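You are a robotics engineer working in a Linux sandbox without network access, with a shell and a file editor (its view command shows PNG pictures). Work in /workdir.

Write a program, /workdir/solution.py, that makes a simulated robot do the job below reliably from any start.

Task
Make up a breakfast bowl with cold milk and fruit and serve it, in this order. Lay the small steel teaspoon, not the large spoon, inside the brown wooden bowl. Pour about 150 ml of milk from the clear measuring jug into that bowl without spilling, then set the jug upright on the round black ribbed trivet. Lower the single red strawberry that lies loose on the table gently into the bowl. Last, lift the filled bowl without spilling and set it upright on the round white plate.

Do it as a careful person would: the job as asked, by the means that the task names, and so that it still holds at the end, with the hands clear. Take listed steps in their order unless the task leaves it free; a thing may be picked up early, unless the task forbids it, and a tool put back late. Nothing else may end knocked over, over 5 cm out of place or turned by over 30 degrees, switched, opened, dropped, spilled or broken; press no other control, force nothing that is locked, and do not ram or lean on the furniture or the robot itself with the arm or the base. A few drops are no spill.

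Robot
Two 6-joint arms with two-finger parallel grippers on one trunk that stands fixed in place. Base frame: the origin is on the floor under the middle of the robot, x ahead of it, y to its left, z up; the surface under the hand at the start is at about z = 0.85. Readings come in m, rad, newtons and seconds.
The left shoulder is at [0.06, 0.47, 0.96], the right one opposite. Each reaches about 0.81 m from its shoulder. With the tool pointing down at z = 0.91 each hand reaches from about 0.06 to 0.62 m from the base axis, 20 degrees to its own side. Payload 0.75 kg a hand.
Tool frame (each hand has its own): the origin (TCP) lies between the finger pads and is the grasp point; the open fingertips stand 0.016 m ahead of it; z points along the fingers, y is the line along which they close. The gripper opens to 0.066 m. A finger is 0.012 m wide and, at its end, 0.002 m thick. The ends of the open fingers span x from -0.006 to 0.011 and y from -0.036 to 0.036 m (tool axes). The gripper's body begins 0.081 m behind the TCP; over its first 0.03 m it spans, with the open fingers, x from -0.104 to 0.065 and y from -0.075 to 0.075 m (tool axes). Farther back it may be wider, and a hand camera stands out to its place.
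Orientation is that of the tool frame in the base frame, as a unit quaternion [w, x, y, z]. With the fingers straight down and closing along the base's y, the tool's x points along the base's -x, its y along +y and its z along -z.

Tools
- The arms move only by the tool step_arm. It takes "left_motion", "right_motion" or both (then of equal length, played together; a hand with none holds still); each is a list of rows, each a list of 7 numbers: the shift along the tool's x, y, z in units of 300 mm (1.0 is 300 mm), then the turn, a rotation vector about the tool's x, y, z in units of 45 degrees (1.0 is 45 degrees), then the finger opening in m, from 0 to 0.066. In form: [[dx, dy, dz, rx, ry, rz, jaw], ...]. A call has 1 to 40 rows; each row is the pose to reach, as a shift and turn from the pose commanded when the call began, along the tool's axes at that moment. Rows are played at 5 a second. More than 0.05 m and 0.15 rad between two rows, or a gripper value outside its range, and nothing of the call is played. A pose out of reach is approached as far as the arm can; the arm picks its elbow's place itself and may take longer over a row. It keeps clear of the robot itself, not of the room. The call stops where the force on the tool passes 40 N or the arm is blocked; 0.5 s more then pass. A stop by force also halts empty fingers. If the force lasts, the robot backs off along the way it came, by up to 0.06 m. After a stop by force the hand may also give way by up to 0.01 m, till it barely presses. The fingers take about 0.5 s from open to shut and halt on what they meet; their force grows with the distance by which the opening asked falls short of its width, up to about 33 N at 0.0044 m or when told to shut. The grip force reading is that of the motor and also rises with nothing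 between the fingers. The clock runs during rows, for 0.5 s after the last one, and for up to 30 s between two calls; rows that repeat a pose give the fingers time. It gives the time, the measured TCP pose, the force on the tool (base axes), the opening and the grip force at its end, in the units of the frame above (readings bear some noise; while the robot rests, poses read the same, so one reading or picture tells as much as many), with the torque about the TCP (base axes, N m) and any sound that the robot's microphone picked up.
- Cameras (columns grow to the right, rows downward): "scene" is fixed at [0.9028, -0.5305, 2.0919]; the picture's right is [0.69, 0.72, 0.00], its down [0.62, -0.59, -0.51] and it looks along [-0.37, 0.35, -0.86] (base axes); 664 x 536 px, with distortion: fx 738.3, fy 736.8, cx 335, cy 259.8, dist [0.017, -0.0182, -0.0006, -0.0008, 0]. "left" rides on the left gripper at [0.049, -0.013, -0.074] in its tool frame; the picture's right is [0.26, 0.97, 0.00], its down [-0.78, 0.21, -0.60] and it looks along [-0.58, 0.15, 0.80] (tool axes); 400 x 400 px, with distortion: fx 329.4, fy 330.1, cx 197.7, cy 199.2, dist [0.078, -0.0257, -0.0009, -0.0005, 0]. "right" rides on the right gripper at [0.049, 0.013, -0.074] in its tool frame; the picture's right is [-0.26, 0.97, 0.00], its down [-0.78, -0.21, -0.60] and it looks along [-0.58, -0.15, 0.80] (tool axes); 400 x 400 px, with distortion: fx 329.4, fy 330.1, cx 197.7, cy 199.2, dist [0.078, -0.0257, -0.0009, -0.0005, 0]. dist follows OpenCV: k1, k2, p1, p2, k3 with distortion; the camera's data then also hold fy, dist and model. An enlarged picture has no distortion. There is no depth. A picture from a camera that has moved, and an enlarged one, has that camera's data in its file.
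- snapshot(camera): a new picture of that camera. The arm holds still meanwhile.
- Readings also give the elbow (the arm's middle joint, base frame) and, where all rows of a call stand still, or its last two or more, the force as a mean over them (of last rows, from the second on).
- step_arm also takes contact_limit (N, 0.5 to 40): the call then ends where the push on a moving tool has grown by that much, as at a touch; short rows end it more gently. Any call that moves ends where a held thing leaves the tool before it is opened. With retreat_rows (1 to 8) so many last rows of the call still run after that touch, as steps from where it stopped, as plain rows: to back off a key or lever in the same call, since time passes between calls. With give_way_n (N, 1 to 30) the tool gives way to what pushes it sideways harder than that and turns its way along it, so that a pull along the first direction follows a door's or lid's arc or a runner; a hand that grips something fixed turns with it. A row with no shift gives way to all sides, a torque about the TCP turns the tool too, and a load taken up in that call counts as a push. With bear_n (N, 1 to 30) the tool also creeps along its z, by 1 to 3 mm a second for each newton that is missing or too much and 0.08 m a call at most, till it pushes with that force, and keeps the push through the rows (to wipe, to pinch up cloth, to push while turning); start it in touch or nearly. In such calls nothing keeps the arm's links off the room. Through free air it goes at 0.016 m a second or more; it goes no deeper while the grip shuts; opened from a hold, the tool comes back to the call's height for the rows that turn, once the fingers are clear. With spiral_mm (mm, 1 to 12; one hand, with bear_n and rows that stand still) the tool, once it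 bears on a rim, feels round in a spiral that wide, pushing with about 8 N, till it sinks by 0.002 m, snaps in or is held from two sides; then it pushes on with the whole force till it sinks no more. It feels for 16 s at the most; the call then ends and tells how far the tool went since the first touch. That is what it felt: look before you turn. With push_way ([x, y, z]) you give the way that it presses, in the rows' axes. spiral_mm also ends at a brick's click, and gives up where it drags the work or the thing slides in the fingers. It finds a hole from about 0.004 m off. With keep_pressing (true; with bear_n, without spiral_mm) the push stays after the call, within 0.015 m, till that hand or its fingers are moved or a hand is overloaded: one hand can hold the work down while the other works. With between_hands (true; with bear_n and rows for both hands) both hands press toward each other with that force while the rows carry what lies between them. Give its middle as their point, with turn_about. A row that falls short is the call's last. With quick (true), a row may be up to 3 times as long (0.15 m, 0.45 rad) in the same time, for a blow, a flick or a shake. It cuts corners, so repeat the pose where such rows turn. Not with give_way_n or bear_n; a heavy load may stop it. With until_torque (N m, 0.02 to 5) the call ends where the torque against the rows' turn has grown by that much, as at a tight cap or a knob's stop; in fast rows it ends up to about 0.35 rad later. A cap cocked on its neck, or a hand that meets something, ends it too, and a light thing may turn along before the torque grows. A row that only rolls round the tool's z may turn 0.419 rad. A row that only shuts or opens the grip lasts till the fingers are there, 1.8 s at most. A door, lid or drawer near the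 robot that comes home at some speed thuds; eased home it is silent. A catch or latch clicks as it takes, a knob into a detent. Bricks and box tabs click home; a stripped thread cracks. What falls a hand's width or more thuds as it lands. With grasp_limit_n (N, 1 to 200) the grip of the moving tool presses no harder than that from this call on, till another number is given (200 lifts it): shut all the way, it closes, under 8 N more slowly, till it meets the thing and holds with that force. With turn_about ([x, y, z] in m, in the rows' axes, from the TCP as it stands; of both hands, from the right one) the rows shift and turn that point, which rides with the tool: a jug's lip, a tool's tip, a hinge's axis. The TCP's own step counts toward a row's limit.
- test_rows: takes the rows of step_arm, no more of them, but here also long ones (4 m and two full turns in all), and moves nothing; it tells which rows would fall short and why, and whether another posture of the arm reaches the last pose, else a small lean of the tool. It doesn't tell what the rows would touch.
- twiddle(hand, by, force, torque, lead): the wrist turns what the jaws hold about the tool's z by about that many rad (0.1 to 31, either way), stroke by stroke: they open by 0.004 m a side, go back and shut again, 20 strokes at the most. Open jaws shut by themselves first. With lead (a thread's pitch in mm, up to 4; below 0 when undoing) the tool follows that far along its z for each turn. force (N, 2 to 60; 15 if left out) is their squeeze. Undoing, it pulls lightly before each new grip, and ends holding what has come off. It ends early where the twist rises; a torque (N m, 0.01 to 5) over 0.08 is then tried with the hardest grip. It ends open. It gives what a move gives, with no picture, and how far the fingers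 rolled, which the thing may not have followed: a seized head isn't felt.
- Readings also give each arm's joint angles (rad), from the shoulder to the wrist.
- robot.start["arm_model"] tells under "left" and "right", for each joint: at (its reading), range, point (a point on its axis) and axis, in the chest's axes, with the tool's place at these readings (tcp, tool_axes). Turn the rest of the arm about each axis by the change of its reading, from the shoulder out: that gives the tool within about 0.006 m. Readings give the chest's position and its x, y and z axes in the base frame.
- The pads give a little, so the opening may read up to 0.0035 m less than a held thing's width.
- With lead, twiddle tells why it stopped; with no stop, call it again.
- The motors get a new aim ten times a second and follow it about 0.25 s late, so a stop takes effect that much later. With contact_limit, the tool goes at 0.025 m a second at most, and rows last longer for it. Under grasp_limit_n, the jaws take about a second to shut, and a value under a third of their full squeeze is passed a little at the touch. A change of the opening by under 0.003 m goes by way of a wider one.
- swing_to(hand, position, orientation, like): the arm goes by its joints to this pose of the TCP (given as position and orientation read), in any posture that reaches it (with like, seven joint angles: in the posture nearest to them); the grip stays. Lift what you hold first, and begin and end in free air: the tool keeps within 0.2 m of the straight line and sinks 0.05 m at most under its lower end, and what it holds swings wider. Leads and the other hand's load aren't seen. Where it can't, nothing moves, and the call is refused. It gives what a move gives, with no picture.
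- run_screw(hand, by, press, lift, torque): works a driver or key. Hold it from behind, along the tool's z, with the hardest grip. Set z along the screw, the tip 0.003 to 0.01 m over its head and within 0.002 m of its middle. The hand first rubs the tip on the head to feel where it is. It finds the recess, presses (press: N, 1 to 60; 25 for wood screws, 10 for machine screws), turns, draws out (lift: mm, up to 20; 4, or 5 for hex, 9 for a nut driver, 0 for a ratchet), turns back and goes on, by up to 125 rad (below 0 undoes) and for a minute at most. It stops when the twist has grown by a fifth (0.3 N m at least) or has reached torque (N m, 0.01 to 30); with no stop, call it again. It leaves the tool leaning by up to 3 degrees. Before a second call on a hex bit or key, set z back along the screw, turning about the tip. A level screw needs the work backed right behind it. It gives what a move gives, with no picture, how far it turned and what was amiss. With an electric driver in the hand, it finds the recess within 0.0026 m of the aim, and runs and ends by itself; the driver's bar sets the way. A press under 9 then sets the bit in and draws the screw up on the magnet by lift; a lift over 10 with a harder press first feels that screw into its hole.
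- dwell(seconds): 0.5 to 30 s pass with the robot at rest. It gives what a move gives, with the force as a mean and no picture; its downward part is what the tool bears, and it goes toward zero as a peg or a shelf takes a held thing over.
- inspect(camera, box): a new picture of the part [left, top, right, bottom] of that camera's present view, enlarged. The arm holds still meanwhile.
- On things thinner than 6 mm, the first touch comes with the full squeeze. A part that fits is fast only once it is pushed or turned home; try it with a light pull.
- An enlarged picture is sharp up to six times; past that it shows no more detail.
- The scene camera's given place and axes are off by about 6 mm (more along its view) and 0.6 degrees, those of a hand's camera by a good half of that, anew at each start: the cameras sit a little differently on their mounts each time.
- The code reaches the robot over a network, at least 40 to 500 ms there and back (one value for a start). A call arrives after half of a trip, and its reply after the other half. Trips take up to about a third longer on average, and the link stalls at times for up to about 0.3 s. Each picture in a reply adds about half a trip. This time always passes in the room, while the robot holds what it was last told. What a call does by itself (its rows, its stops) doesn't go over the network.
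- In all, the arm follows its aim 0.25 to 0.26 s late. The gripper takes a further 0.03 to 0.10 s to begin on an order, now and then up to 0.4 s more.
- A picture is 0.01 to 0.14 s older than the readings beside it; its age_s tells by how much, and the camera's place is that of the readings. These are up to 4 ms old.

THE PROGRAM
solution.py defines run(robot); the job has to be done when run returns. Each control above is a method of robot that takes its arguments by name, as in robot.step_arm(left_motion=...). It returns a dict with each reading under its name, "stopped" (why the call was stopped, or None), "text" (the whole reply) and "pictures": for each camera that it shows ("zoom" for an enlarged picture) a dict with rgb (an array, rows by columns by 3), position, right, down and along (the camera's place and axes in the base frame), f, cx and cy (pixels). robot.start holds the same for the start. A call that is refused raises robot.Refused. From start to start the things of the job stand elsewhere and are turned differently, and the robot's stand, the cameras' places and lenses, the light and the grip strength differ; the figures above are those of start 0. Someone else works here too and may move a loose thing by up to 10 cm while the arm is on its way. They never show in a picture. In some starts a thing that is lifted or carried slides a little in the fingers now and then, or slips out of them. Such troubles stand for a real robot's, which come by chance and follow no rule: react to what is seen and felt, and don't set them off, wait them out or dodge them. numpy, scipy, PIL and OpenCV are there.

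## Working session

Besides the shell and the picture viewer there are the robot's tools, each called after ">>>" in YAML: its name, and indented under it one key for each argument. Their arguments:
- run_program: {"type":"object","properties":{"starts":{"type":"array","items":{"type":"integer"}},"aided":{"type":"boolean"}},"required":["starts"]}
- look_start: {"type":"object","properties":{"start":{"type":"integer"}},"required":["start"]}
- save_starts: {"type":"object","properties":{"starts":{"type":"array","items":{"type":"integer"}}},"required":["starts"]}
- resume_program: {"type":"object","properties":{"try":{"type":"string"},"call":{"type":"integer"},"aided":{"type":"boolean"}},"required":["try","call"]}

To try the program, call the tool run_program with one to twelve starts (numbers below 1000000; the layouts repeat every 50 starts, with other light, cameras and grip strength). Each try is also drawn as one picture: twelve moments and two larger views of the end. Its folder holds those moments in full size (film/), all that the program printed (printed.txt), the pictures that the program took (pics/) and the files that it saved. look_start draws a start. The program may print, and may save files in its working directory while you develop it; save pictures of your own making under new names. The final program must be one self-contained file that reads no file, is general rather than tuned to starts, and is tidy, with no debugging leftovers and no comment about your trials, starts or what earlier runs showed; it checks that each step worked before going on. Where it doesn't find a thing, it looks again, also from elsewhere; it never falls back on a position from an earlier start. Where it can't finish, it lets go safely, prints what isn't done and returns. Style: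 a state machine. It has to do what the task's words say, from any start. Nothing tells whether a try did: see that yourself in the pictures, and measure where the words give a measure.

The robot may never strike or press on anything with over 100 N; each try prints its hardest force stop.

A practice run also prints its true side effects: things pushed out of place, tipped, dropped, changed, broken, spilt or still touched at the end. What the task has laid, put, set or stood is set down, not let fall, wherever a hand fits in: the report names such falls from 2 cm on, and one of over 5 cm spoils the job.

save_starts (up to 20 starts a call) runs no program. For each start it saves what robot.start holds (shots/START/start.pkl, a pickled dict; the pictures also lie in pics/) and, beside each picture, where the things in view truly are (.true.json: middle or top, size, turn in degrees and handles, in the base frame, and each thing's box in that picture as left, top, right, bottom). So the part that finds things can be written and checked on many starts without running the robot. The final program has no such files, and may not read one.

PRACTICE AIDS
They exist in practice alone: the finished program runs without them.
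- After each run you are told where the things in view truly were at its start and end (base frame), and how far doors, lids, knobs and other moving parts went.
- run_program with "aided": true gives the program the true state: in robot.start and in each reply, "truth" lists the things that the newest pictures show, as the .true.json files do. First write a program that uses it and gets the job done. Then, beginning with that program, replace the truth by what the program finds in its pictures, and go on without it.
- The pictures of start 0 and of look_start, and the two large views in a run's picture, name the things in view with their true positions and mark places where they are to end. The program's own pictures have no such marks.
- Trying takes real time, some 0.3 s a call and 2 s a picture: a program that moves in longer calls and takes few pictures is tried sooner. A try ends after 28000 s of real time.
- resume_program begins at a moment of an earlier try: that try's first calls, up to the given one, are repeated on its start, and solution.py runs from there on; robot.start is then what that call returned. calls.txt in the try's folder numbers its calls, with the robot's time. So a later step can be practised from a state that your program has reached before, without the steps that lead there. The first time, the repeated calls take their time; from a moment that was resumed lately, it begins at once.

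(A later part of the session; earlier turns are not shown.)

```bash
cd /workdir && cat dev/src/a_base.py
```

```text
"""Breakfast bowl: teaspoon in, milk poured, jug on the trivet, strawberry in, bowl on the plate.

Everything is measured in one frame, that of the counter as the scene camera sees it. The hand
cameras find their place in it from the grain of the counter, which tells where the fingers
truly are. The job itself is the state machine in class Breakfast.
"""
import copy
from functools import cached_property

import cv2
import numpy as np
from scipy.optimize import least_squares
from scipy.spatial.transform import Rotation

TABLE = 0.85
OPEN = 0.066
UP = np.array([0.0, 0.0, 1.0])
rad = np.radians


class Trouble(Exception):
    """A step did not go as planned."""


class Slipped(Trouble):
    """The held thing is no longer between the fingers."""


# ---------------------------------------------------------------- geometry

def rot_x(a):
    c, s = np.cos(a), np.sin(a)
    return np.array([[1, 0, 0], [0, c, -s], [0, s, c]])


def rot_y(a):
    c, s = np.cos(a), np.sin(a)
    return np.array([[c, 0, s], [0, 1, 0], [-s, 0, c]])


def rot_z(a):
    c, s = np.cos(a), np.sin(a)
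    return np.array([[c, -s, 0], [s, c, 0], [0, 0, 1]])


def turn(vector):
    return Rotation.from_rotvec(vector).as_matrix()


def pose(axes, place=(0, 0, 0)):
    frame = np.eye(4)
    frame[:3, :3], frame[:3, 3] = axes, place
    return frame


def shift(x=0.0, y=0.0, z=0.0):
    return pose(np.eye(3), (x, y, z))


def inverse(frame):
    return pose(frame[:3, :3].T, -frame[:3, :3].T @ frame[:3, 3])


def apply(frame, points):
    return np.asarray(points) @ frame[:3, :3].T + frame[:3, 3]


def nudge(frame, twist):
    """Shifts a frame and turns it about its own origin, both in base axes."""
    return pose(turn(twist[3:]) @ frame[:3, :3], frame[:3, 3] + twist[:3])


def gap(start, end):
    """The twist that nudges start onto end."""
    spin = Rotation.from_matrix(end[:3, :3] @ start[:3, :3].T).as_rotvec()
    return np.r_[end[:3, 3] - start[:3, 3], spin]


def line(start, end):
    twist = gap(start, end)
    count = int(max(np.linalg.norm(twist[:3]) / 0.02, np.linalg.norm(twist[3:]) / 0.08)) + 1
    return [nudge(start, twist * (i + 1) / count) for i in range(count)]


def heading(angle):
    return np.stack([np.cos(angle), np.sin(angle), np.zeros_like(angle)], -1)


def bearing(vector):
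    return np.arctan2(vector[1], vector[0])


def wrap(angle):
    return (angle + np.pi) % (2 * np.pi) - np.pi


def apart(a, b):
    """Distance on the counter's plane."""
    return np.linalg.norm((np.asarray(a) - b)[..., :2], axis=-1)


def unit(vectors):
    return vectors / (np.linalg.norm(vectors, axis=-1, keepdims=True) + 1e-12)


def table_grid(xs, ys, z=TABLE):
    x, y = np.meshgrid(xs, ys, indexing="ij")
    return np.stack([x, y, np.full_like(x, z)], -1)


# ---------------------------------------------------------------- pictures

def blur(image, sigma):
    return cv2.GaussianBlur(image, (0, 0), sigma)


def pixels(image, uv):
    """Interpolated values at uv; NaN outside the picture."""
    flat = uv.reshape(-1, 2).astype(np.float32)
    padded = np.pad(flat, ((0, -len(flat) % 1024), (0, 0))).reshape(-1, 1024, 2)
    values = cv2.remap(image, padded, None, cv2.INTER_LINEAR, borderValue=(np.nan,) * 4)
    values = values.reshape((-1,) + image.shape[2:])[:len(flat)]
    return values.reshape(uv.shape[:-1] + image.shape[2:])


def steepest_drop(profiles, offsets):
    """Where each profile falls fastest, nearer places preferred, and by how much."""
    drop = np.nan_to_num(profiles[:, :-4] - profiles[:, 4:])
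    at = offsets[2:-2]
    best = np.argmax(drop * np.exp(-0.5 * (at / offsets[-1]) ** 2), 1)
    return at[best], drop[np.arange(len(best)), best]


class View:
    """A picture with its lens and the pose of its camera."""

    def __init__(self, data):
        self.rgb = np.asarray(data["rgb"], np.float32)
        axes = np.stack([data["right"], data["down"], data["along"]], 1)
        self.pose = pose(Rotation.from_matrix(axes).as_matrix(), data["position"])
        self.focal = np.array([data["f"], data.get("fy", data["f"])], float)
        self.centre = np.array([data["cx"], data["cy"]], float)
        self.dist = np.array(data.get("dist", np.zeros(5)), float)

    def placed(self, frame):
        other = copy.copy(self)
        other.pose = frame
        return other

    @property
    def eye(self):
        return self.pose[:3, 3]

    def project(self, points):
        local = (np.asarray(points) - self.eye) @ self.pose[:3, :3]
        xy = local[..., :2] / np.maximum(local[..., 2:], 1e-3)
        if self.dist.any():
            k1, k2, p1, p2, k3 = self.dist
            x, y = np.clip(xy[..., 0], -2, 2), np.clip(xy[..., 1], -2, 2)
            r2 = np.minimum(x * x + y * y, 1.2)
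            k = 1 + r2 * (k1 + r2 * (k2 + r2 * k3))
            xy = np.stack([x * k + 2 * p1 * x * y + p2 * (r2 + 2 * x * x),
                           y * k + 2 * p2 * x * y + p1 * (r2 + 2 * y * y)], -1)
        return xy * self.focal + self.centre

    def onto(self, uv, z):
        """The points at height z that these pixels show."""
        xy = ((np.asarray(uv, float) - self.centre) / self.focal).reshape(-1, 1, 2)
        xy = cv2.undistortPoints(xy, np.eye(3), self.dist)[:, 0]
        return cast(self.pose, np.c_[xy, np.ones(len(xy))], z)

    def sample(self, image, points):
        return pixels(image, self.project(points))

    def footprint(self, point):
        """The size of a pixel at that point."""
        return np.linalg.norm(point - self.eye) / self.focal[0]

    @cached_property
    def soft(self):
        return blur(self.rgb, 0.9)

    @cached_property
    def bright(self):
        return np.log(self.soft.mean(2) + 20)

    @cached_property
    def dark(self):
        return -np.log(self.soft.max(2) + 60)

    @cached_property
    def white(self):
        return np.log(self.soft.min(2) + 60)

    @cached_property
    def saturation(self):
        return (self.soft.max(2) - self.soft.min(2)) / (self.soft.max(2) + 10)

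    @cached_property
    def brown(self):
        red, blue = self.soft[..., 0], self.soft[..., 2]
        return np.minimum((red - blue) / (red + blue + 10), 0.32)


def cast(camera, rays, z=TABLE):
    """Where rays, given in the camera's axes, reach the height z."""
    rays = rays @ camera[:3, :3].T
    return camera[:3, 3] + rays * ((z - camera[2, 3]) / rays[:, 2:])


class CounterMap:
    """The fine grain of the counter seen from above, by which a hand camera finds its pose."""

    CELL = 0.001
    GRID = table_grid(np.arange(0.15, 0.95, CELL), np.arange(-0.6, 0.68, CELL))
    PATCH = 20

    def __init__(self, views):
        total = np.zeros(self.GRID.shape[:2], np.float32)
        count = total.copy()
        for view in views:
            window, grain, valid = self.grain(view, self.bare(view))
            total[window] += grain
            count[window] += valid
        self.image = total / np.maximum(count, 1)
        self.known = cv2.blur(np.minimum(count, 1), (2 * self.PATCH + 1,) * 2)

    @staticmethod
    def bare(view):
        """Log brightness where the picture may show bare counter, else NaN."""
        smooth, level = blur(view.bright, 1.2), view.soft.mean(2)
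        slope = np.hypot(cv2.Sobel(smooth, -1, 1, 0), cv2.Sobel(smooth, -1, 0, 1)) / 8
        other = (view.saturation > 0.27) | (slope > 0.028) | (view.soft.min(2) > 252)
        other |= level < 0.45 * np.percentile(level, 90)
        other[[0, -1]] = other[:, [0, -1]] = True
        other = cv2.dilate(other.astype(np.uint8), np.ones((7, 7), np.uint8))
        return np.where(other, np.float32(np.nan), view.bright)

    def grain(self, view, bare):
        seen = np.argwhere(np.isfinite(view.sample(bare, self.GRID[::8, ::8]))) * 8
        low, high = (np.maximum(seen.min(0) - 16, 0), seen.max(0) + 16) if len(seen) else ((0, 0), (8, 8))
        window = np.s_[low[0]:high[0], low[1]:high[1]]
        flat = view.sample(bare, self.GRID[window])
        valid = np.isfinite(flat).astype(np.float32)

        def mean(image, sigma):
            return blur(image, sigma) / (blur(valid, sigma) + 1e-6) * valid

        flat = np.nan_to_num(flat)
        grain = mean(flat, 0.9) - mean(flat, 5)
        grain -= mean(grain, 5)
        return window, np.clip(grain / (np.sqrt(mean(grain ** 2, 8)) + 0.0025), -2.5, 2.5), valid

    def matches(self, view, bare, reach):
        """Pairs of points: where the view puts a patch of the counter, and where the map has it."""
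        window, grain, valid = self.grain(view, bare)
        half, side = self.PATCH, 2 * self.PATCH + 1
        usable = (cv2.blur(valid, (side, side)) > 0.45) & (self.known[window] > 0.3)
        stride = int(np.clip(np.sqrt(usable.sum() / 200), 8, 30))
        padded = np.pad(self.image, reach)
        pairs = []
        for i in range(0, len(grain) - side, stride):
            for j in range(0, grain.shape[1] - side, stride):
                if not usable[i + half, j + half]:
                    continue
                patch = grain[i:i + side, j:j + side]
                top, left = window[0].start + i, window[1].start + j
                area = padded[top:top + side + 2 * reach, left:left + side + 2 * reach]
                score = cv2.matchTemplate(area, patch, cv2.TM_CCORR) / (np.linalg.norm(patch) + 1e-6)
                a, b = np.unravel_index(np.argmax(score), score.shape)
                if score[a, b] > 6 and 0 < a < 2 * reach and 0 < b < 2 * reach:
                    peak = np.array([score[a - 1:a + 2, b], score[a, b - 1:b + 2]])
                    fine = 0.5 * (peak @ [1, 0, -1]) / (peak @ [1, -2, 1] - 1e-9)
                    point = self.GRID[top + half, left + half]
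                    pairs.append([point, point + np.r_[fine + (a, b) - reach, 0] * self.CELL])
        return np.reshape(pairs, (-1, 2, 3))

    def locate(self, view, reach):
        """The camera's pose, with the matched rays and points; None if too little matches."""
        bare, guess, twist = self.bare(view), view.pose, np.zeros(6)
        for reach, tolerance in ((reach, 0.004), (12, 0.002), (6, 0.0013)):
            camera = nudge(guess, twist)
            pairs = self.matches(view.placed(camera), bare, reach)
            if len(pairs) < 12:
                return None
            agree = cv2.findHomography(pairs[:, 0, :2], pairs[:, 1, :2], cv2.RANSAC, tolerance)[1][:, 0] > 0
            if agree.sum() < 12:
                return None
            rays, points = unit(apply(inverse(camera), pairs[agree, 0])), pairs[agree, 1]
            twist = least_squares(
                lambda x: np.r_[sighting_error(nudge(guess, x), rays, points), x[:3] / 0.01, x[3:] / 0.04],
                twist, loss="soft_l1", x_scale=1e-3).x
        if agree.mean() < 0.6 or np.abs(twist[:3]).max() > 0.05 or np.abs(twist[3:]).max() > 0.2:
            return None
        return nudge(guess, twist), rays, points


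def sighting_error(camera, rays, points):
    """How far the rays miss their points, in units of the matching noise."""
    local = apply(inverse(camera), points)
    distance = np.linalg.norm(local, axis=1, keepdims=True)
    return ((local - rays * distance) / (0.0003 + 0.0006 * distance)).ravel()
```

```bash
cd /workdir && cat dev/src/c_arm.py && cat dev/src/z_dev.py && cat dev/fixtable.py
```

```text
# ---------------------------------------------------------------- arms

class Kinematics:
    """Waist, shoulder, elbow and a roll-pitch-roll wrist; all angles right-handed."""

    def __init__(self, model, chest):
        self.used = [i for i, (low, high) in enumerate(model["range"]) if high > low]
        mirror = np.sign(model["axis"][0][2])
        self.sign = np.array([mirror, 1, 1, mirror, 1, mirror])
        self.limits = np.sort(np.array(model["range"])[self.used] * self.sign[:, None], 1)
        shoulder, elbow, wrist = np.array(model["point"])[self.used][[1, 2, 4]]
        self.shoulder = shoulder + chest
        self.upper = np.linalg.norm(elbow - shoulder)
        self.fore = np.linalg.norm(wrist - elbow)
        self.hand = np.linalg.norm(model["tcp"] - wrist)
        self.crook = np.arccos((elbow - shoulder)[2] / self.upper) - model["at"][1]

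    def angles(self, reading):
        return np.array(reading)[self.used] * self.sign

    def reading(self, q):
        reading = np.zeros(7)
        reading[self.used] = q * self.sign
        return reading.tolist()

    def chain(self, q):
        """The tool's pose, and a point on and the axis of each joint."""
        waist = rot_z(q[0])
        fore = waist @ rot_y(q[1] + q[2]) @ rot_z(q[3])
        tool = fore @ rot_y(q[4]) @ rot_z(q[5])
        elbow = self.shoulder + self.upper * (waist @ rot_y(q[1] + self.crook))[:, 2]
        wrist = elbow + self.fore * fore[:, 2]
        points = np.array([self.shoulder, self.shoulder, elbow, wrist, wrist, wrist])
        axes = np.array([UP, waist[:, 1], waist[:, 1], fore[:, 2], fore[:, 1], tool[:, 2]])
        return pose(tool, wrist + self.hand * tool[:, 2]), points, axes

    def forward(self, q):
        return self.chain(q)[0]

    def postures(self, tool):
        """The two wrist postures that give this pose; none when it is too far away."""
        wrist = tool[:3, 3] - self.hand * tool[:3, 2] - self.shoulder
        cos = (wrist @ wrist - self.upper ** 2 - self.fore ** 2) / (2 * self.upper * self.fore)
        if abs(cos) > 1:
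            return []
        bend, waist = np.arccos(cos), bearing(wrist)
        lean = np.arctan2(np.hypot(*wrist[:2]), wrist[2])
        lean -= np.arctan2(self.fore * np.sin(bend), self.upper + self.fore * cos)
        m = (rot_z(waist) @ rot_y(lean + bend)).T @ tool[:3, :3]
        roll, pitch = np.arctan2(m[1, 2], m[0, 2]), np.arccos(np.clip(m[2, 2], -1, 1))
        spin = np.arctan2(m[2, 1], -m[2, 0])
        arm = [waist, lean - self.crook, bend + self.crook]
        return [np.array(arm + [roll, pitch, spin]),
                np.array(arm + [wrap(roll + np.pi), -pitch, wrap(spin + np.pi)])]

    def nearest(self, tool, q):
        return min(self.postures(tool), key=lambda p: np.abs(wrap(p - q)).sum(), default=None)

    def route(self, tools, q):
        """The postures along these poses from q on; None where the arm cannot follow."""
        path = []
        for tool in tools:
            before, q = q, self.nearest(tool, q)
            if q is None or np.abs(q - before).max() > 0.9 or self.room(q) < 0.01:
                return None
            path.append(q)

    def room(self, path):
        """The least angle left to a joint's end or to the straight elbow."""
        path = np.atleast_2d(path)
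        ends = np.minimum(path - self.limits[:, 0], self.limits[:, 1] - path).min()
        return min(ends, (path[:, 2] - self.crook).min() / 2)


class PoseError:
    """How far the tool truly lies from its reading, learnt from the poses that were seen.

    A Gaussian process whose main part is linear in the offsets and the sag of the joints and
    in the misplacement of the arm's foot and of the tool.
    """

    SPREAD = np.repeat([0.03, 0.008, 0.015, 0.003, 0.0007, 0.005], [6, 5, 3, 3, 3, 3])
    LOCAL = np.repeat([0.002, 0.008], 3)
    NOISE = np.repeat([0.0004, 0.002], 3)

    def __init__(self, kinematics):
        self.kinematics = kinematics
        self.seen = []

    def basis(self, q):
        tool, points, axes = self.kinematics.chain(q)
        place, frame, eye, zero = tool[:3, 3], tool[:3, :3].T, np.eye(3), np.zeros((3, 3))
        joints = np.c_[np.cross(axes, place - points), axes]
        lever = np.cross(axes, apply(tool, (-0.01, 0, -0.11)) - points)[:, 2]
        sag = joints * np.tanh(lever / [1, 0.4, 0.3, 0.04, 0.04, 0.005])[:, None]
        foot = np.c_[np.cross(eye, place - points[0]), eye]
        return np.r_[joints, sag[1:], np.c_[eye * [1, 1, 0.1], zero], foot,
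                     np.c_[frame, zero], np.c_[zero, frame]].T * self.SPREAD

    def kinship(self, q):
        return np.exp(-0.5 * (((self.postures - q) / [0.4, 0.3, 0.4, 0.6, 0.5, 0.8]) ** 2).sum(1))

    def add(self, q, twist, covariance):
        self.seen.append((q, self.basis(q), twist, covariance + np.diag(self.NOISE ** 2)))
        self.postures = np.array([seen[0] for seen in self.seen])
        basis = np.concatenate([seen[1] for seen in self.seen])
        kernel = basis @ basis.T + np.kron([self.kinship(p) for p in self.postures], np.diag(self.LOCAL ** 2))
        for i, seen in enumerate(self.seen):
            kernel[6 * i:6 * i + 6, 6 * i:6 * i + 6] += seen[3]
        weights = np.linalg.solve(kernel, np.concatenate([seen[2] for seen in self.seen]))
        self.linear, self.local = basis.T @ weights, weights.reshape(-1, 6) * self.LOCAL ** 2

    def at(self, q):
        return self.basis(q) @ self.linear + self.kinship(q) @ self.local if self.seen else np.zeros(6)


# The three edges that outline a fingertip in the hand camera; y counts from the pad outward.
FINGER_EDGES = np.array([[[14.7, 15.5, -14.0], [8.6, 3.25, 15.4]],
                         [[8.6, 0.05, 15.4], [-0.7, 0.05, 15.4]],
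                         [[-0.7, 0.05, 15.4], [-14.7, 3.9, -24.0]]]) / 1000
FINGERTIP = np.array([0.004, 0.0, 0.016])


def fit_camera_mount(view, opening):
    """How far the camera sits off its given place, from a view posed in the tool's frame."""
    along = np.linspace(0.12, 0.88, 10)[:, None]
    finger = FINGER_EDGES[:, :1] * (1 - along) + FINGER_EDGES[:, 1:] * along + (0, opening / 2, 0)
    points = np.r_[finger, finger * (1, -1, 1)]
    uv = view.project(points)
    normals = unit(uv[:, -1:] - uv[:, :1])[..., ::-1] * (-1, 1) * np.repeat([1, -1], 3)[:, None, None]
    points, normals = points.reshape(-1, 3), np.repeat(normals[:, 0], len(along), 0)
    trials = np.mgrid[-12:13:1.5, -12:13:1.5, -18:19:3].reshape(3, -1).T / 1000 @ view.pose[:3, :3].T
    uv = view.project(points - trials[:, None])
    contrast = pixels(view.dark, uv - 4 * normals) - pixels(view.dark, uv + 4 * normals)
    offset = trials[np.argmax(np.clip(np.nan_to_num(contrast), -0.3, 0.3).mean(1))]
    for reach in (10, 5, 4):
        steps = np.arange(-reach, reach + 0.1, 0.33)
        uv = view.project(points - offset)
        at, drop = steepest_drop(pixels(view.dark, uv[:, None] + normals[:, None] * steps[:, None]), steps)
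        fit = least_squares(lambda x: (((view.project(points - x) - uv) * normals).sum(1) - at) * (drop > 0.04),
                            offset, loss="soft_l1", x_scale=1e-3)
        offset = fit.x
    return offset, np.mean((drop > 0.04) & (np.abs(fit.fun) < 1))


class Arm:
    """One arm with its hand camera. Poses are true ones; the readings are corrected for."""

    FRICTION = np.array([0.003, 0.012, 0.004, 0.003, 0.003, 0.003])

    def __init__(self, robot, side, readings):
        self.robot, self.side, self.readings = robot, side, readings
        self.kin = Kinematics(robot.start["arm_model"][side], np.array(robot.start["chest position"]))
        self.error = PoseError(self.kin)
        self.counter = None
        self.mounts = []
        self.jaw = OPEN
        self.held = None
        self.strain = np.zeros(6)

    def read(self, name):
        return self.readings[f"{self.side}_{name}"]

    @property
    def q(self):
        return self.kin.angles(self.read("joint angles"))

    @property
    def read_tool(self):
        return pose(Rotation.from_quat(np.roll(self.read("orientation"), -1)).as_matrix(), self.read("position"))

    @property
    def tool(self):
        return nudge(self.read_tool, self.error.at(self.q))

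    # -- seeing

    def mounted(self, data):
        """The picture, posed in the tool's frame."""
        view = View(data)
        view = view.placed(inverse(self.read_tool) @ view.pose)
        if len(self.mounts) < 5 and self.read("opening") > 0.06:
            offset, support = fit_camera_mount(view, self.read("opening"))
            LOG(self.side, 'mount', offset * 1000, support)  #DEV
            if support > 0.6:
                self.mounts.append(offset)
        return view.placed(shift(*np.median(self.mounts or [np.zeros(3)], 0)) @ view.pose)

    def look(self):
        """A new picture of the hand camera, which also tells where the hand is."""
        view = self.mounted(self.robot.snapshot(camera=self.side)["pictures"][self.side])
        return self.learn(view, self.q, self.read_tool)

    def learn(self, view, q, read_tool):
        guess = nudge(read_tool, self.error.at(q))
        found = self.counter.locate(view.placed(guess @ view.pose), 30 if self.error.seen else 70)
        if not found:
            LOG(self.side, 'look: no match')  #DEV
            return view.placed(guess @ view.pose)
        camera, rays, points = found
        tool = camera @ inverse(view.pose)
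        errors = [sighting_error(nudge(tool, step) @ view.pose, rays, points) for step in 1e-5 * np.eye(7, 6)]
        slopes = (np.array(errors[:6]) - errors[6]) / 1e-5
        patches = len(np.unique(np.round(points / 0.04), axis=0))
        covariance = np.linalg.inv(slopes @ slopes.T) * 2 * len(points) / patches
        self.error.add(q, gap(read_tool, tool), covariance)
        LOG(self.side, 'look', len(points), 'err', FMT(gap(read_tool, tool)), 'new', FMT(gap(guess, tool)), 'sd', FMT(np.sqrt(np.diag(covariance))))  #DEV
        return view.placed(camera)

    # -- moving

    def route(self, tools, q=None):
        """The postures that truly bring the tool to these poses, or None."""
        q, path = self.q if q is None else q, []
        for tool in tools:
            for _ in range(2):
                step = self.kin.route([nudge(tool, -self.error.at(q))], q)
                if step is None:
                    return None
                q = step[0]
            path.append(q)

    def command(self, rows, **options):
        reply = self.robot.step_arm(**{f"{self.side}_motion": [[*map(float, row), self.jaw] for row in rows]},
                                    **options)
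        self.readings.update(reply)
        if reply["stopped"] or 'sound' in reply['text']: LOG('STOP', reply["stopped"], [l for l in reply['text'].split('\n') if 'sound' in l])  #DEV
        if self.held and self.read("opening") < self.held:
            self.held = None
            raise Slipped("it slipped out of the fingers")
        return not reply["stopped"]

    def play(self, path, speed=0.15):
        """Runs through the postures, easing in and out, each joint led by its friction."""
        start = self.q
        path = np.r_[[start], path]
        tools = [self.kin.forward(q) for q in path]
        steps = np.array([gap(a, b) for a, b in zip(tools, tools[1:])])
        cost = np.max([np.linalg.norm(steps[:, :3], axis=1), 0.35 * np.linalg.norm(steps[:, 3:], axis=1),
                       0.15 * np.abs(np.diff(path, axis=0)).max(1)], 0)
        clock = np.r_[0, np.cumsum(cost + 1e-9)] / speed
        phase = np.linspace(0, 1, int(clock[-1] * 5) + 4)[1:]
        times = clock[-1] * phase ** 2 * (3 - 2 * phase)
        aims, before, strain = [], start, self.strain
        for q in np.stack([np.interp(times, clock, joint) for joint in path.T], 1):
            strain = np.clip(strain + 3 * (q - before), -self.FRICTION, self.FRICTION)
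            aims.append(self.kin.forward(q + strain - self.strain))
            before = q
        base = tools[0]
        for first in range(0, len(aims), 40):
            rows = [gap(np.eye(4), inverse(base) @ aim) / np.repeat([0.3, np.pi / 4], 3)
                    for aim in aims[first:first + 40]]
            if not self.command(rows):
                self.strain = np.zeros(6)
                return False
            base = aims[first + len(rows) - 1]
        self.strain = np.clip(strain + path[-1] - self.q, -self.FRICTION, self.FRICTION)
        return True

    def step(self, goal, speed=0.1):
        """One straight move; False if it was stopped."""
        path = self.route(line(self.tool, goal))
        if path is None:
            raise Trouble("a pose is out of reach")
        done = self.play(path, speed)
        if VERBOSE: LOG('   step', self.side, goal[:3, 3], FMT(gap(goal, self.tool)), self.read('contact_force'))  #DEV
        return done

    def miss(self, goal):
        twist = gap(self.tool, goal)
        return max(np.linalg.norm(twist[:3]), 0.1 * np.linalg.norm(twist[3:]))

    def move(self, goal, within=0.004, speed=0.1):
        """Straight to the goal, correcting until the tool is there."""
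        for _ in range(7):
            if self.miss(goal) < within:
                return
            self.step(goal, speed)
        if self.miss(goal) > within + 0.008:
            raise Trouble("the arm is held up")

    def swing(self, q):
        """By the joints to the posture q."""
        tool = self.kin.forward(q)
        self.readings.update(self.robot.swing_to(
            hand=self.side, position=tool[:3, 3].tolist(), like=self.kin.reading(q),
            orientation=np.roll(Rotation.from_matrix(tool[:3, :3]).as_quat(), 1).tolist()))
        self.strain = np.zeros(6)

    def set_jaw(self, opening, force=200):
        self.jaw, self.held = opening, None
        self.command(np.zeros((4 if opening else 9, 6)), grasp_limit_n=force)
        return self.read("opening")

import pickle as _pk, time as _time  #DEV
np.set_printoptions(suppress=True, linewidth=200, precision=3, legacy='1.25')  #DEV
VERBOSE = False  #DEV
def FMT(t): return '[%.1f %.1f %.1f | %.1f %.1f %.1f]' % (*(t[:3] * 1000), *np.degrees(t[3:]))  #DEV
_logf = None  #DEV
def LOG(*a):  #DEV
    global _logf  #DEV
    if _logf is None: _logf = open('log.txt', 'w')  #DEV
    print(*[round(float(x), 4) if isinstance(x, (float, np.floating)) else x for x in a], file=_logf, flush=True)  #DEV
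FIX={0.9028: [0.00258, -0.00961, 0.00219, -0.00436, 0.00677, -0.00141], 0.9885: [-0.00479, 0.01197, -0.00222, 0.00135, -0.00665, -0.00379], 0.7225: [0.00122, -0.00217, -0.00491, -0.01206, -0.00254, 0.0045], 0.576: [-0.00388, -0.00602, -0.0062, 0.00074, 0.00614, 0.00548], 1.0897: [-0.00251, -0.00515, 0.00355, -0.00383, 0.01282, 0.01327], 0.9872: [-0.00901, 0.00137, -0.00487, -0.00161, 0.00015, 0.00566], 0.8658: [0.00276, -0.00718, 0.00199, 0.01246, -0.00143, 0.00483], 0.7947: [-0.00722, -0.00862, -0.009, 0.00418, -0.01264, -0.00553], 0.8718: [0.0061, -0.00923, 0.00795, -0.00373, 0.00049, -0.00353], 0.4564: [-0.004, -0.01794, -0.00324, 0.00232, -0.00433, -0.00106], 0.3277: [0.00404, 0.00541, 0.01012, 0.01279, -0.00113, -0.00254], 1.0658: [0.00173, 0.0059, 0.0107, 0.00763, -0.00645, -0.0012]}
def setup(robot):
    st=dict(robot.start); L,R=Arm(robot,'left',st),Arm(robot,'right',st)
    sc=View(st['pictures']['scene']); cam=nudge(sc.pose,np.array(FIX[float(sc.eye[0])]))
    first=[(a,a.mounted(st['pictures'][a.side]),a.q,a.read_tool) for a in (L,R)]
    for a,g in ((L,1),(R,-1)): a.play(np.linspace(a.q,[g*1.0,-0.3,1.6,0,1.7,0],20)[1:])
    tiles=[View(robot.inspect(camera='scene',box=[664*i//2,536*j//2,664*(i+1)//2,536*(j+1)//2])['pictures']['zoom']).placed(cam) for i in range(2) for j in range(2)]
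    L.counter=R.counter=CounterMap(tiles)
    for a,v,q,t in first: a.learn(v,q,t)
    def truth():
        T={}
        for t in robot.snapshot(camera='scene')['truth']:
            if 'top' in t: t['centre']=t['top']
            T.setdefault(t['name'],t)
        return T
    def zoom(P,r=0.15):
        u,v=sc.project(np.array(P)); k=r/sc.footprint(np.array(P))
        return robot.inspect(camera='scene',box=[max(0,int(u-k)),max(0,int(v-k)),min(664,int(u+k)),min(536,int(v+k))])
    return st,L,R,truth,zoom,cam
```

```bash
cd /workdir && cat dev/e3.py && ls runs/009_start1/pics && cat runs/009_start1/log.txt | head -120
```

```text
VERBOSE=True
def run(robot):
    st,L,R,truth,zoom,cam=setup(robot); T=truth(); K=L.kin
    def jug():
        j=truth()['measuring jug']; return j
    j=T['measuring jug']; J=pose(rot_z(rad(j['yaw'])),np.r_[j['centre'][:2],TABLE])@shift(-.0145)
    b=np.r_[T['wooden bowl']['centre'][:2],0.95]; tr=np.array(T['trivet']['centre']); tr[2]=.868
    def pour(a,t): return pose(rot_z(a),b+UP*np.interp(t,[0,30,45,60],[.09,.055,.02,0]))@pose(rot_y(-rad(t)),(np.interp(t,[0,30,55],[.1,.06,.02]),0,0))@shift(.072,0,-.143)
    best=(-9,)
    for gm in (55,65,75):
      for s in (1,-1):
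        for u in (1,-1):
          y=np.array([s,0,0.]);z=np.array([0,u*np.sin(rad(gm)),-np.cos(rad(gm))]); G=pose(np.stack([np.cross(y,z),y,z],1),[.0955,0,.1])@shift(-.003,0,0.003)
          if G[2,0]>0 and gm>56: continue
          pre=J@G@shift(z=-.07); up=shift(z=.04)@J
          for q0 in K.postures(pre):
            p1=K.route(line(pre,J@G)+line(J@G,up@G),q0)
            if p1 is None: continue
            for a in np.arange(24)*np.pi/12:
                p2=K.route([x@G for x in line(up,pour(a,0))+[pour(a,t) for t in range(5,81,5)]],p1[-1])
                if p2 is None: continue
                for c in a+np.arange(-6,7)*np.pi/12:
                    V=pose(rot_z(c),tr)
                    p3=K.route([x@G for x in line(pour(a,0),shift(z=.03)@V)+[V]],p2[-17])
                    if p3 is None: continue
                    P=np.r_[p1,p2,p3]; sc=min(K.room(P),abs(P[:,4]).min(),0.3)-0.01*abs(np.diff(P,axis=0)).sum()-0.01*abs(q0[3])
                    if sc>best[0]: best=(sc,gm,s,u,G,q0,a,V,P)
    sc,gm,s,u,G,q0,a,V,P=best; LOG(best[:4],G[2,0],q0,a,P.min(0),P.max(0))
    def rep(l):
        j=jug(); E=L.tool@inverse(G); c=apply(E,(.0145,0,.0725))
        LOG(l,'jug',j['centre'],j['yaw'],j['tilt'],'| exp',c,np.degrees([bearing(E[:3,0]),np.arccos(E[2,2])]),'open',L.read('opening'),L.read('finger_force'),L.read('contact_force'),{k:v for k,v in j.items() if k not in('name','centre','size','yaw','tilt','handles','box')})
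    pre=J@G@shift(z=-.07)
    hi=K.route(line(pre,shift(z=.09)@pre),q0)
    qh=hi[-1] if hi is not None else q0+[0,-.25,0,0,0,0]
    L.play(np.linspace(L.q,[qh[0],-0.2,1.5,0,1.7,0],20)[1:]); L.look()
    L.swing(qh); LOG(L.q,qh); L.look(); L.move(pre); L.look()
    L.set_jaw(0.036); L.move(J@G@shift(z=-.04),0.002); L.look(); L.move(J@G,0.002,0.04); L.look(); zoom(L.tool[:3,3]); rep('at')
    L.set_jaw(0); rep('closed'); zoom(L.tool[:3,3])
    L.move(shift(z=.045)@J@G,speed=.04); rep('lifted'); zoom(L.tool[:3,3]); L.look(); rep('looked')
    L.play(L.route([x@G for x in line(shift(z=.045)@J,pour(a,0))]),0.08); rep('station')
    L.play(L.route([pour(a,t)@G for t in range(5,51,5)]),0.08); L.move(pour(a,50)@G); rep('50')
    D=[]
    for t in range(52,70,2):
        L.step(pour(a,t)@G); st.update(robot.dwell(seconds=1.5)); rep(t); o=zoom(b-[0,0,.02],.13); D.append(o)
    L.play(L.route([pour(a,t)@G for t in range(65,-1,-5)]),0.1); rep('back')
    L.play(L.route([x@G for x in line(pour(a,0),shift(z=.035)@V)]),0.08); rep('over')
    for z in np.arange(.025,-.011,-.005): L.step(shift(z=z)@V@G)
    rep('down'); zoom(L.tool[:3,3]); L.set_jaw(.036); rep('open'); L.move(L.tool@shift(z=-.07)); rep('away')
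    D.append(zoom(tr+[0,0,.07],.12)); D.append(zoom(b-[0,0,.07],.1))
    _pk.dump((D,cam),open('data.pkl','wb'))
000_left.json
000_left.png
000_right.json
000_right.png
000_scene.json
000_scene.png
005_zoom.json
005_zoom.png
006_zoom.json
006_zoom.png
007_zoom.json
007_zoom.png
008_zoom.json
008_zoom.png
009_scene.json
009_scene.png
012_left.json
012_left.png
014_left.json
014_left.png
020_left.json
020_left.png
025_left.json
025_left.png
028_left.json
028_left.png
029_zoom.json
029_zoom.png
030_scene.json
030_scene.png
032_scene.json
032_scene.png
033_zoom.json
033_zoom.png
036_scene.json
036_scene.png
037_zoom.json
037_zoom.png
038_left.json
038_left.png
039_scene.json
039_scene.png
042_scene.json
042_scene.png
045_scene.json
045_scene.png
048_scene.json
048_scene.png
049_zoom.json
049_zoom.png
052_scene.json
052_scene.png
053_zoom.json
053_zoom.png
056_scene.json
056_scene.png
057_zoom.json
057_zoom.png
060_scene.json
060_scene.png
061_zoom.json
061_zoom.png
064_scene.json
064_scene.png
065_zoom.json
065_zoom.png
068_scene.json
068_scene.png
069_zoom.json
069_zoom.png
072_scene.json
072_scene.png
073_zoom.json
073_zoom.png
076_scene.json
076_scene.png
077_zoom.json
077_zoom.png
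080_scene.json
080_scene.png
081_zoom.json
081_zoom.png
084_scene.json
084_scene.png
087_scene.json
087_scene.png
097_scene.json
097_scene.png
098_zoom.json
098_zoom.png
100_scene.json
100_scene.png
103_scene.json
103_scene.png
104_zoom.json
104_zoom.png
105_zoom.json
105_zoom.png
left mount [ 7.672  1.989 -8.523] 0.9667
right mount [-2.638 -4.959  1.247] 0.8667
left look 198 err [-5.7 -9.3 2.6 | -3.7 0.0 1.4] new [-5.7 -9.3 2.6 | -3.7 0.0 1.4] sd [0.2 0.5 0.5 | 0.1 0.1 0.0]
right look 147 err [-1.3 -1.5 1.0 | 1.2 0.5 -0.3] new [-1.3 -1.5 1.0 | 1.2 0.5 -0.3] sd [0.3 0.5 0.5 | 0.1 0.1 0.0]
(0.12910965498614646, 55, -1, 1) -0.8192 [-1.299  0.282  1.722  1.018  1.293 -1.911] 3.6652 [-1.339  0.299  1.052 -1.564  0.375 -1.945] [-0.49   0.694  1.748  1.094  1.251  0.387]
left mount [ 6.547  0.957 -8.527] 0.9
left look 164 err [-9.7 -10.7 3.5 | -3.7 1.1 1.3] new [-0.6 -0.1 -0.6 | -0.3 -0.0 -0.1] sd [1.1 0.6 1.4 | 0.1 0.2 0.1]
[-1.3    0.195  1.531  0.955  1.449 -1.663] [-1.299  0.195  1.533  0.97   1.444 -1.675]
left mount [ 6.591  2.627 -9.581] 0.9167
left look 158 err [-9.0 -7.3 -1.6 | -3.5 1.5 -1.1] new [-1.8 0.5 0.9 | 0.1 0.3 -0.7] sd [0.4 0.6 0.7 | 0.1 0.1 0.1]
   step left [0.33  0.109 0.991] [3.3 -0.4 -5.3 | 0.4 -0.3 0.2] [-0.8, -4.3, 6.1]
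   step left [0.33  0.109 0.991] [2.6 -0.3 -6.7 | 0.7 -0.3 0.2] [3.7, -4.5, -1.1]
   step left [0.33  0.109 0.991] [-0.3 0.1 -5.8 | 0.6 0.1 0.3] [7.0, -16.8, -2.8]
   step left [0.33  0.109 0.991] [-1.1 0.5 -1.5 | 0.6 0.3 -0.2] [1.5, -4.1, -6.5]
left mount [ 7.218  2.37  -9.159] 0.9667
left look 114 err [-10.2 -5.7 -4.6 | -3.5 2.1 -0.7] new [-0.5 0.4 -0.6 | 0.0 0.1 -0.2] sd [0.4 0.4 0.4 | 0.1 0.1 0.1]
   step left [0.354 0.115 0.974] [-1.2 -0.5 3.7 | -0.4 -0.1 -0.1] [0.3, -2.7, 5.6]
   step left [0.354 0.115 0.974] [-0.2 0.4 -0.8 | -0.2 -0.1 -0.1] [-0.7, -2.2, 5.0]
left look 121 err [-10.3 -5.8 -4.5 | -3.6 2.2 -0.6] new [-0.2 -0.2 0.1 | -0.0 0.1 -0.0] sd [0.3 0.3 0.4 | 0.1 0.1 0.1]
   step left [0.386 0.122 0.951] [0.2 -0.6 0.3 | -0.1 0.1 -0.4] [-5.3, 4.2, 3.9]
left look 112 err [-10.4 -5.3 -4.8 | -3.6 2.1 -0.5] new [-0.1 0.3 -0.1 | 0.0 0.0 -0.0] sd [0.3 0.3 0.3 | 0.1 0.1 0.1]
at jug [0.371, 0.204, 0.922] -71.0 0 | exp [0.365 0.2   0.923] [-77.427   0.137] open 0.0357 0.0 [-5.3, 4.2, 3.9] {'foot_top_z': [0.85, 0.995]}
closed jug [0.373, 0.201, 0.922] -71.0 0 | exp [0.366 0.2   0.922] [-77.372   0.238] open 0.0097 32.3 [-0.6, -5.1, 6.1] {'foot_top_z': [0.85, 0.995]}
   step left [0.386 0.122 0.996] [-2.1 0.5 -15.1 | 0.3 1.0 0.7] [0.0, 1.8, -14.0]
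   step left [0.386 0.122 0.996] [-1.1 1.1 -1.5 | -0.0 0.4 0.5] [0.2, 0.1, -13.3]
lifted jug [0.372, 0.202, 0.962] -72.0 3 | exp [0.362 0.201 0.966] [-76.453   0.371] open 0.0096 32.9 [0.2, 0.1, -13.3] {'foot_top_z': [0.884, 1.039]}
left look 121 err [-9.5 -6.1 -3.4 | -3.7 1.7 -0.8] new [0.1 -0.1 0.3 | -0.0 -0.1 0.0] sd [0.3 0.4 0.5 | 0.1 0.1 0.1]
looked jug [0.373, 0.201, 0.963] -72.0 4 | exp [0.362 0.201 0.966] [-76.439   0.339] open 0.0096 32.9 [0.2, 0.1, -13.3] {'foot_top_z': [0.885, 1.041]}
station jug [0.338, -0.126, 0.964] -146.0 3 | exp [ 0.335 -0.118  0.968] [-149.715    1.028] open 0.0096 32.7 [-7.5, 23.8, -5.6] {'foot_top_z': [0.887, 1.042]}
50 jug [0.38, -0.111, 0.977] -145.0 53 | exp [ 0.381 -0.1    0.983] [-150.777   49.075] open 0.0096 32.6 [-14.9, 18.2, -7.1] {'foot_top_z': [0.863, 1.091]}
   step left [ 0.362 -0.113  1.067] [2.7 -2.2 1.9 | -0.7 -0.1 -0.2] [6.9, -11.4, -0.6]
52 jug [0.387, -0.109, 0.98] -145.0 56 | exp [ 0.387 -0.098  0.985] [-150.813   52.374] open 0.0096 33.3 [7.1, -10.2, -1.7] {'foot_top_z': [0.867, 1.093]}
   step left [ 0.369 -0.11   1.069] [2.0 0.4 -2.3 | -0.0 0.2 0.0] [8.1, -11.7, -4.3]
54 jug [0.389, -0.104, 0.979] -143.0 58 | exp [ 0.389 -0.093  0.984] [-149.671   54.418] open 0.0096 33.3 [3.5, -7.9, -4.3] {'foot_top_z': [0.866, 1.092]}
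   step left [ 0.373 -0.107  1.071] [0.9 0.9 -1.9 | 0.4 -0.1 0.2] [-8.9, 7.8, -10.4]
56 jug [0.391, -0.102, 0.983] -143.0 59 | exp [ 0.391 -0.091  0.987] [-149.49    55.742] open 0.0096 32.8 [-6.3, 5.7, -8.6] {'foot_top_z': [0.87, 1.096]}
   step left [ 0.377 -0.105  1.072] [1.4 1.2 4.0 | -0.4 -0.2 0.2] [-14.9, 14.3, -5.3]
58 jug [0.393, -0.102, 0.988] -143.0 61 | exp [ 0.393 -0.091  0.993] [-150.485   58.077] open 0.0096 32.8 [-12.0, 11.4, -4.2] {'foot_top_z': [0.877, 1.1]}
   step left [ 0.381 -0.103  1.074] [0.9 0.8 2.4 | -0.5 0.3 0.2] [-9.2, 6.8, -1.8]
60 jug [0.393, -0.102, 0.987] -142.0 64 | exp [ 0.393 -0.091  0.991] [-150.018   60.575] open 0.0096 33.2 [-7.1, 7.3, -1.4] {'foot_top_z': [0.876, 1.098]}
   step left [ 0.384 -0.101  1.078] [0.8 0.8 -1.9 | 0.0 -0.1 0.1] [-15.9, 16.2, -5.3]
62 jug [0.394, -0.101, 0.989] -142.0 65 | exp [ 0.394 -0.09   0.993] [-149.79   62.25] open 0.0096 33.3 [-14.5, 14.8, -5.9] {'foot_top_z': [0.878, 1.099]}
   step left [ 0.388 -0.098  1.082] [0.7 0.2 2.4 | -0.2 0.1 0.3] [-17.1, 16.9, -5.2]
64 jug [0.395, -0.101, 0.996] -141.0 67 | exp [ 0.396 -0.09   1.   ] [-150.054   64.39 ] open 0.0095 32.9 [-14.5, 14.8, -5.7] {'foot_top_z': [0.887, 1.106]}
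   step left [ 0.392 -0.096  1.086] [-0.5 -0.3 1.5 | -0.2 -0.1 0.2] [-10.7, 8.4, -2.0]
66 jug [0.395, -0.1, 0.998] -141.0 69 | exp [ 0.396 -0.089  1.002] [-150.05    66.137] open 0.0095 33.5 [-9.2, 7.8, -2.1] {'foot_top_z': [0.889, 1.107]}
   step left [ 0.396 -0.094  1.089] [0.8 0.3 -1.9 | -0.0 0.2 0.3] [-17.5, 16.0, -5.5]
68 jug [0.398, -0.099, 0.999] -139.0 71 | exp [ 0.399 -0.088  1.002] [-149.72    68.227] open 0.0094 32.6 [-14.7, 13.3, -4.7] {'foot_top_z': [0.891, 1.106]}
back jug [0.34, -0.132, 0.961] -147.0 6 | exp [ 0.336 -0.122  0.969] [-149.827    1.143] open 0.0094 32.9 [-4.3, 23.9, -5.0] {'foot_top_z': [0.879, 1.044]}
over jug [0.713, 0.249, 0.965] -102.0 6 | exp [0.703 0.253 0.975] [-105.085    1.304] open 0.0094 33.2 [-24.9, 13.3, -6.9] {'foot_top_z': [0.882, 1.048]}
   step left [0.685 0.179 0.994] [2.3 -1.1 7.6 | -0.5 -0.4 0.1] [12.8, -8.2, 2.7]
   step left [0.685 0.179 0.989] [0.6 0.5 0.3 | 0.1 -0.2 -0.1] [-1.6, 1.5, -2.1]
   step left [0.685 0.179 0.984] [-0.0 0.1 1.8 | -0.1 -0.3 0.1] [4.2, -2.5, 4.7]
   step left [0.685 0.179 0.979] [-0.8 -4.0 -0.4 | 0.8 -0.4 -0.9] [-15.5, 8.7, 2.2]
   step left [0.685 0.179 0.974] [-0.4 -3.7 2.5 | 0.5 -0.7 -0.7] [4.0, -5.1, 7.9]
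   step left [0.685 0.179 0.969] [-0.1 -2.9 5.3 | 0.2 -1.1 -0.6] [9.8, -8.6, 10.8]
   step left [0.685 0.179 0.964] [0.4 -2.7 10.2 | -0.5 -1.0 -0.4] [5.9, -8.4, 14.3]
   step left [0.685 0.179 0.959] [1.6 -2.5 14.8 | -1.3 -1.6 -0.1] [2.3, -5.2, 16.9]
down jug [0.714, 0.252, 0.941] -104.0 0 | exp [0.705 0.255 0.944] [-105.159    2.065] open 0.0099 32.9 [2.3, -5.2, 16.9] {'foot_top_z': [0.868, 1.013]}
open jug [0.717, 0.255, 0.94] -103.0 0 | exp [0.7   0.263 0.912] [-103.615    1.825] open 0.0357 0.1 [1.8, -1.7, 4.3] {'foot_top_z': [0.868, 1.013]}
   step left [0.632 0.198 0.984] [1.3 0.9 -10.4 | -0.2 1.1 0.2] [19.6, -11.3, -0.9]
   step left [0.632 0.198 0.984] [-1.3 -1.4 0.1 | -0.0 0.2 0.3] [17.5, -8.1, -4.1]
away jug [0.717, 0.255, 0.94] -103.0 0 | exp [0.644 0.276 0.954] [-103.348    2.012] open 0.0359 0.1 [17.5, -8.1, -4.1] {'foot_top_z': [0.868, 1.013]}
```

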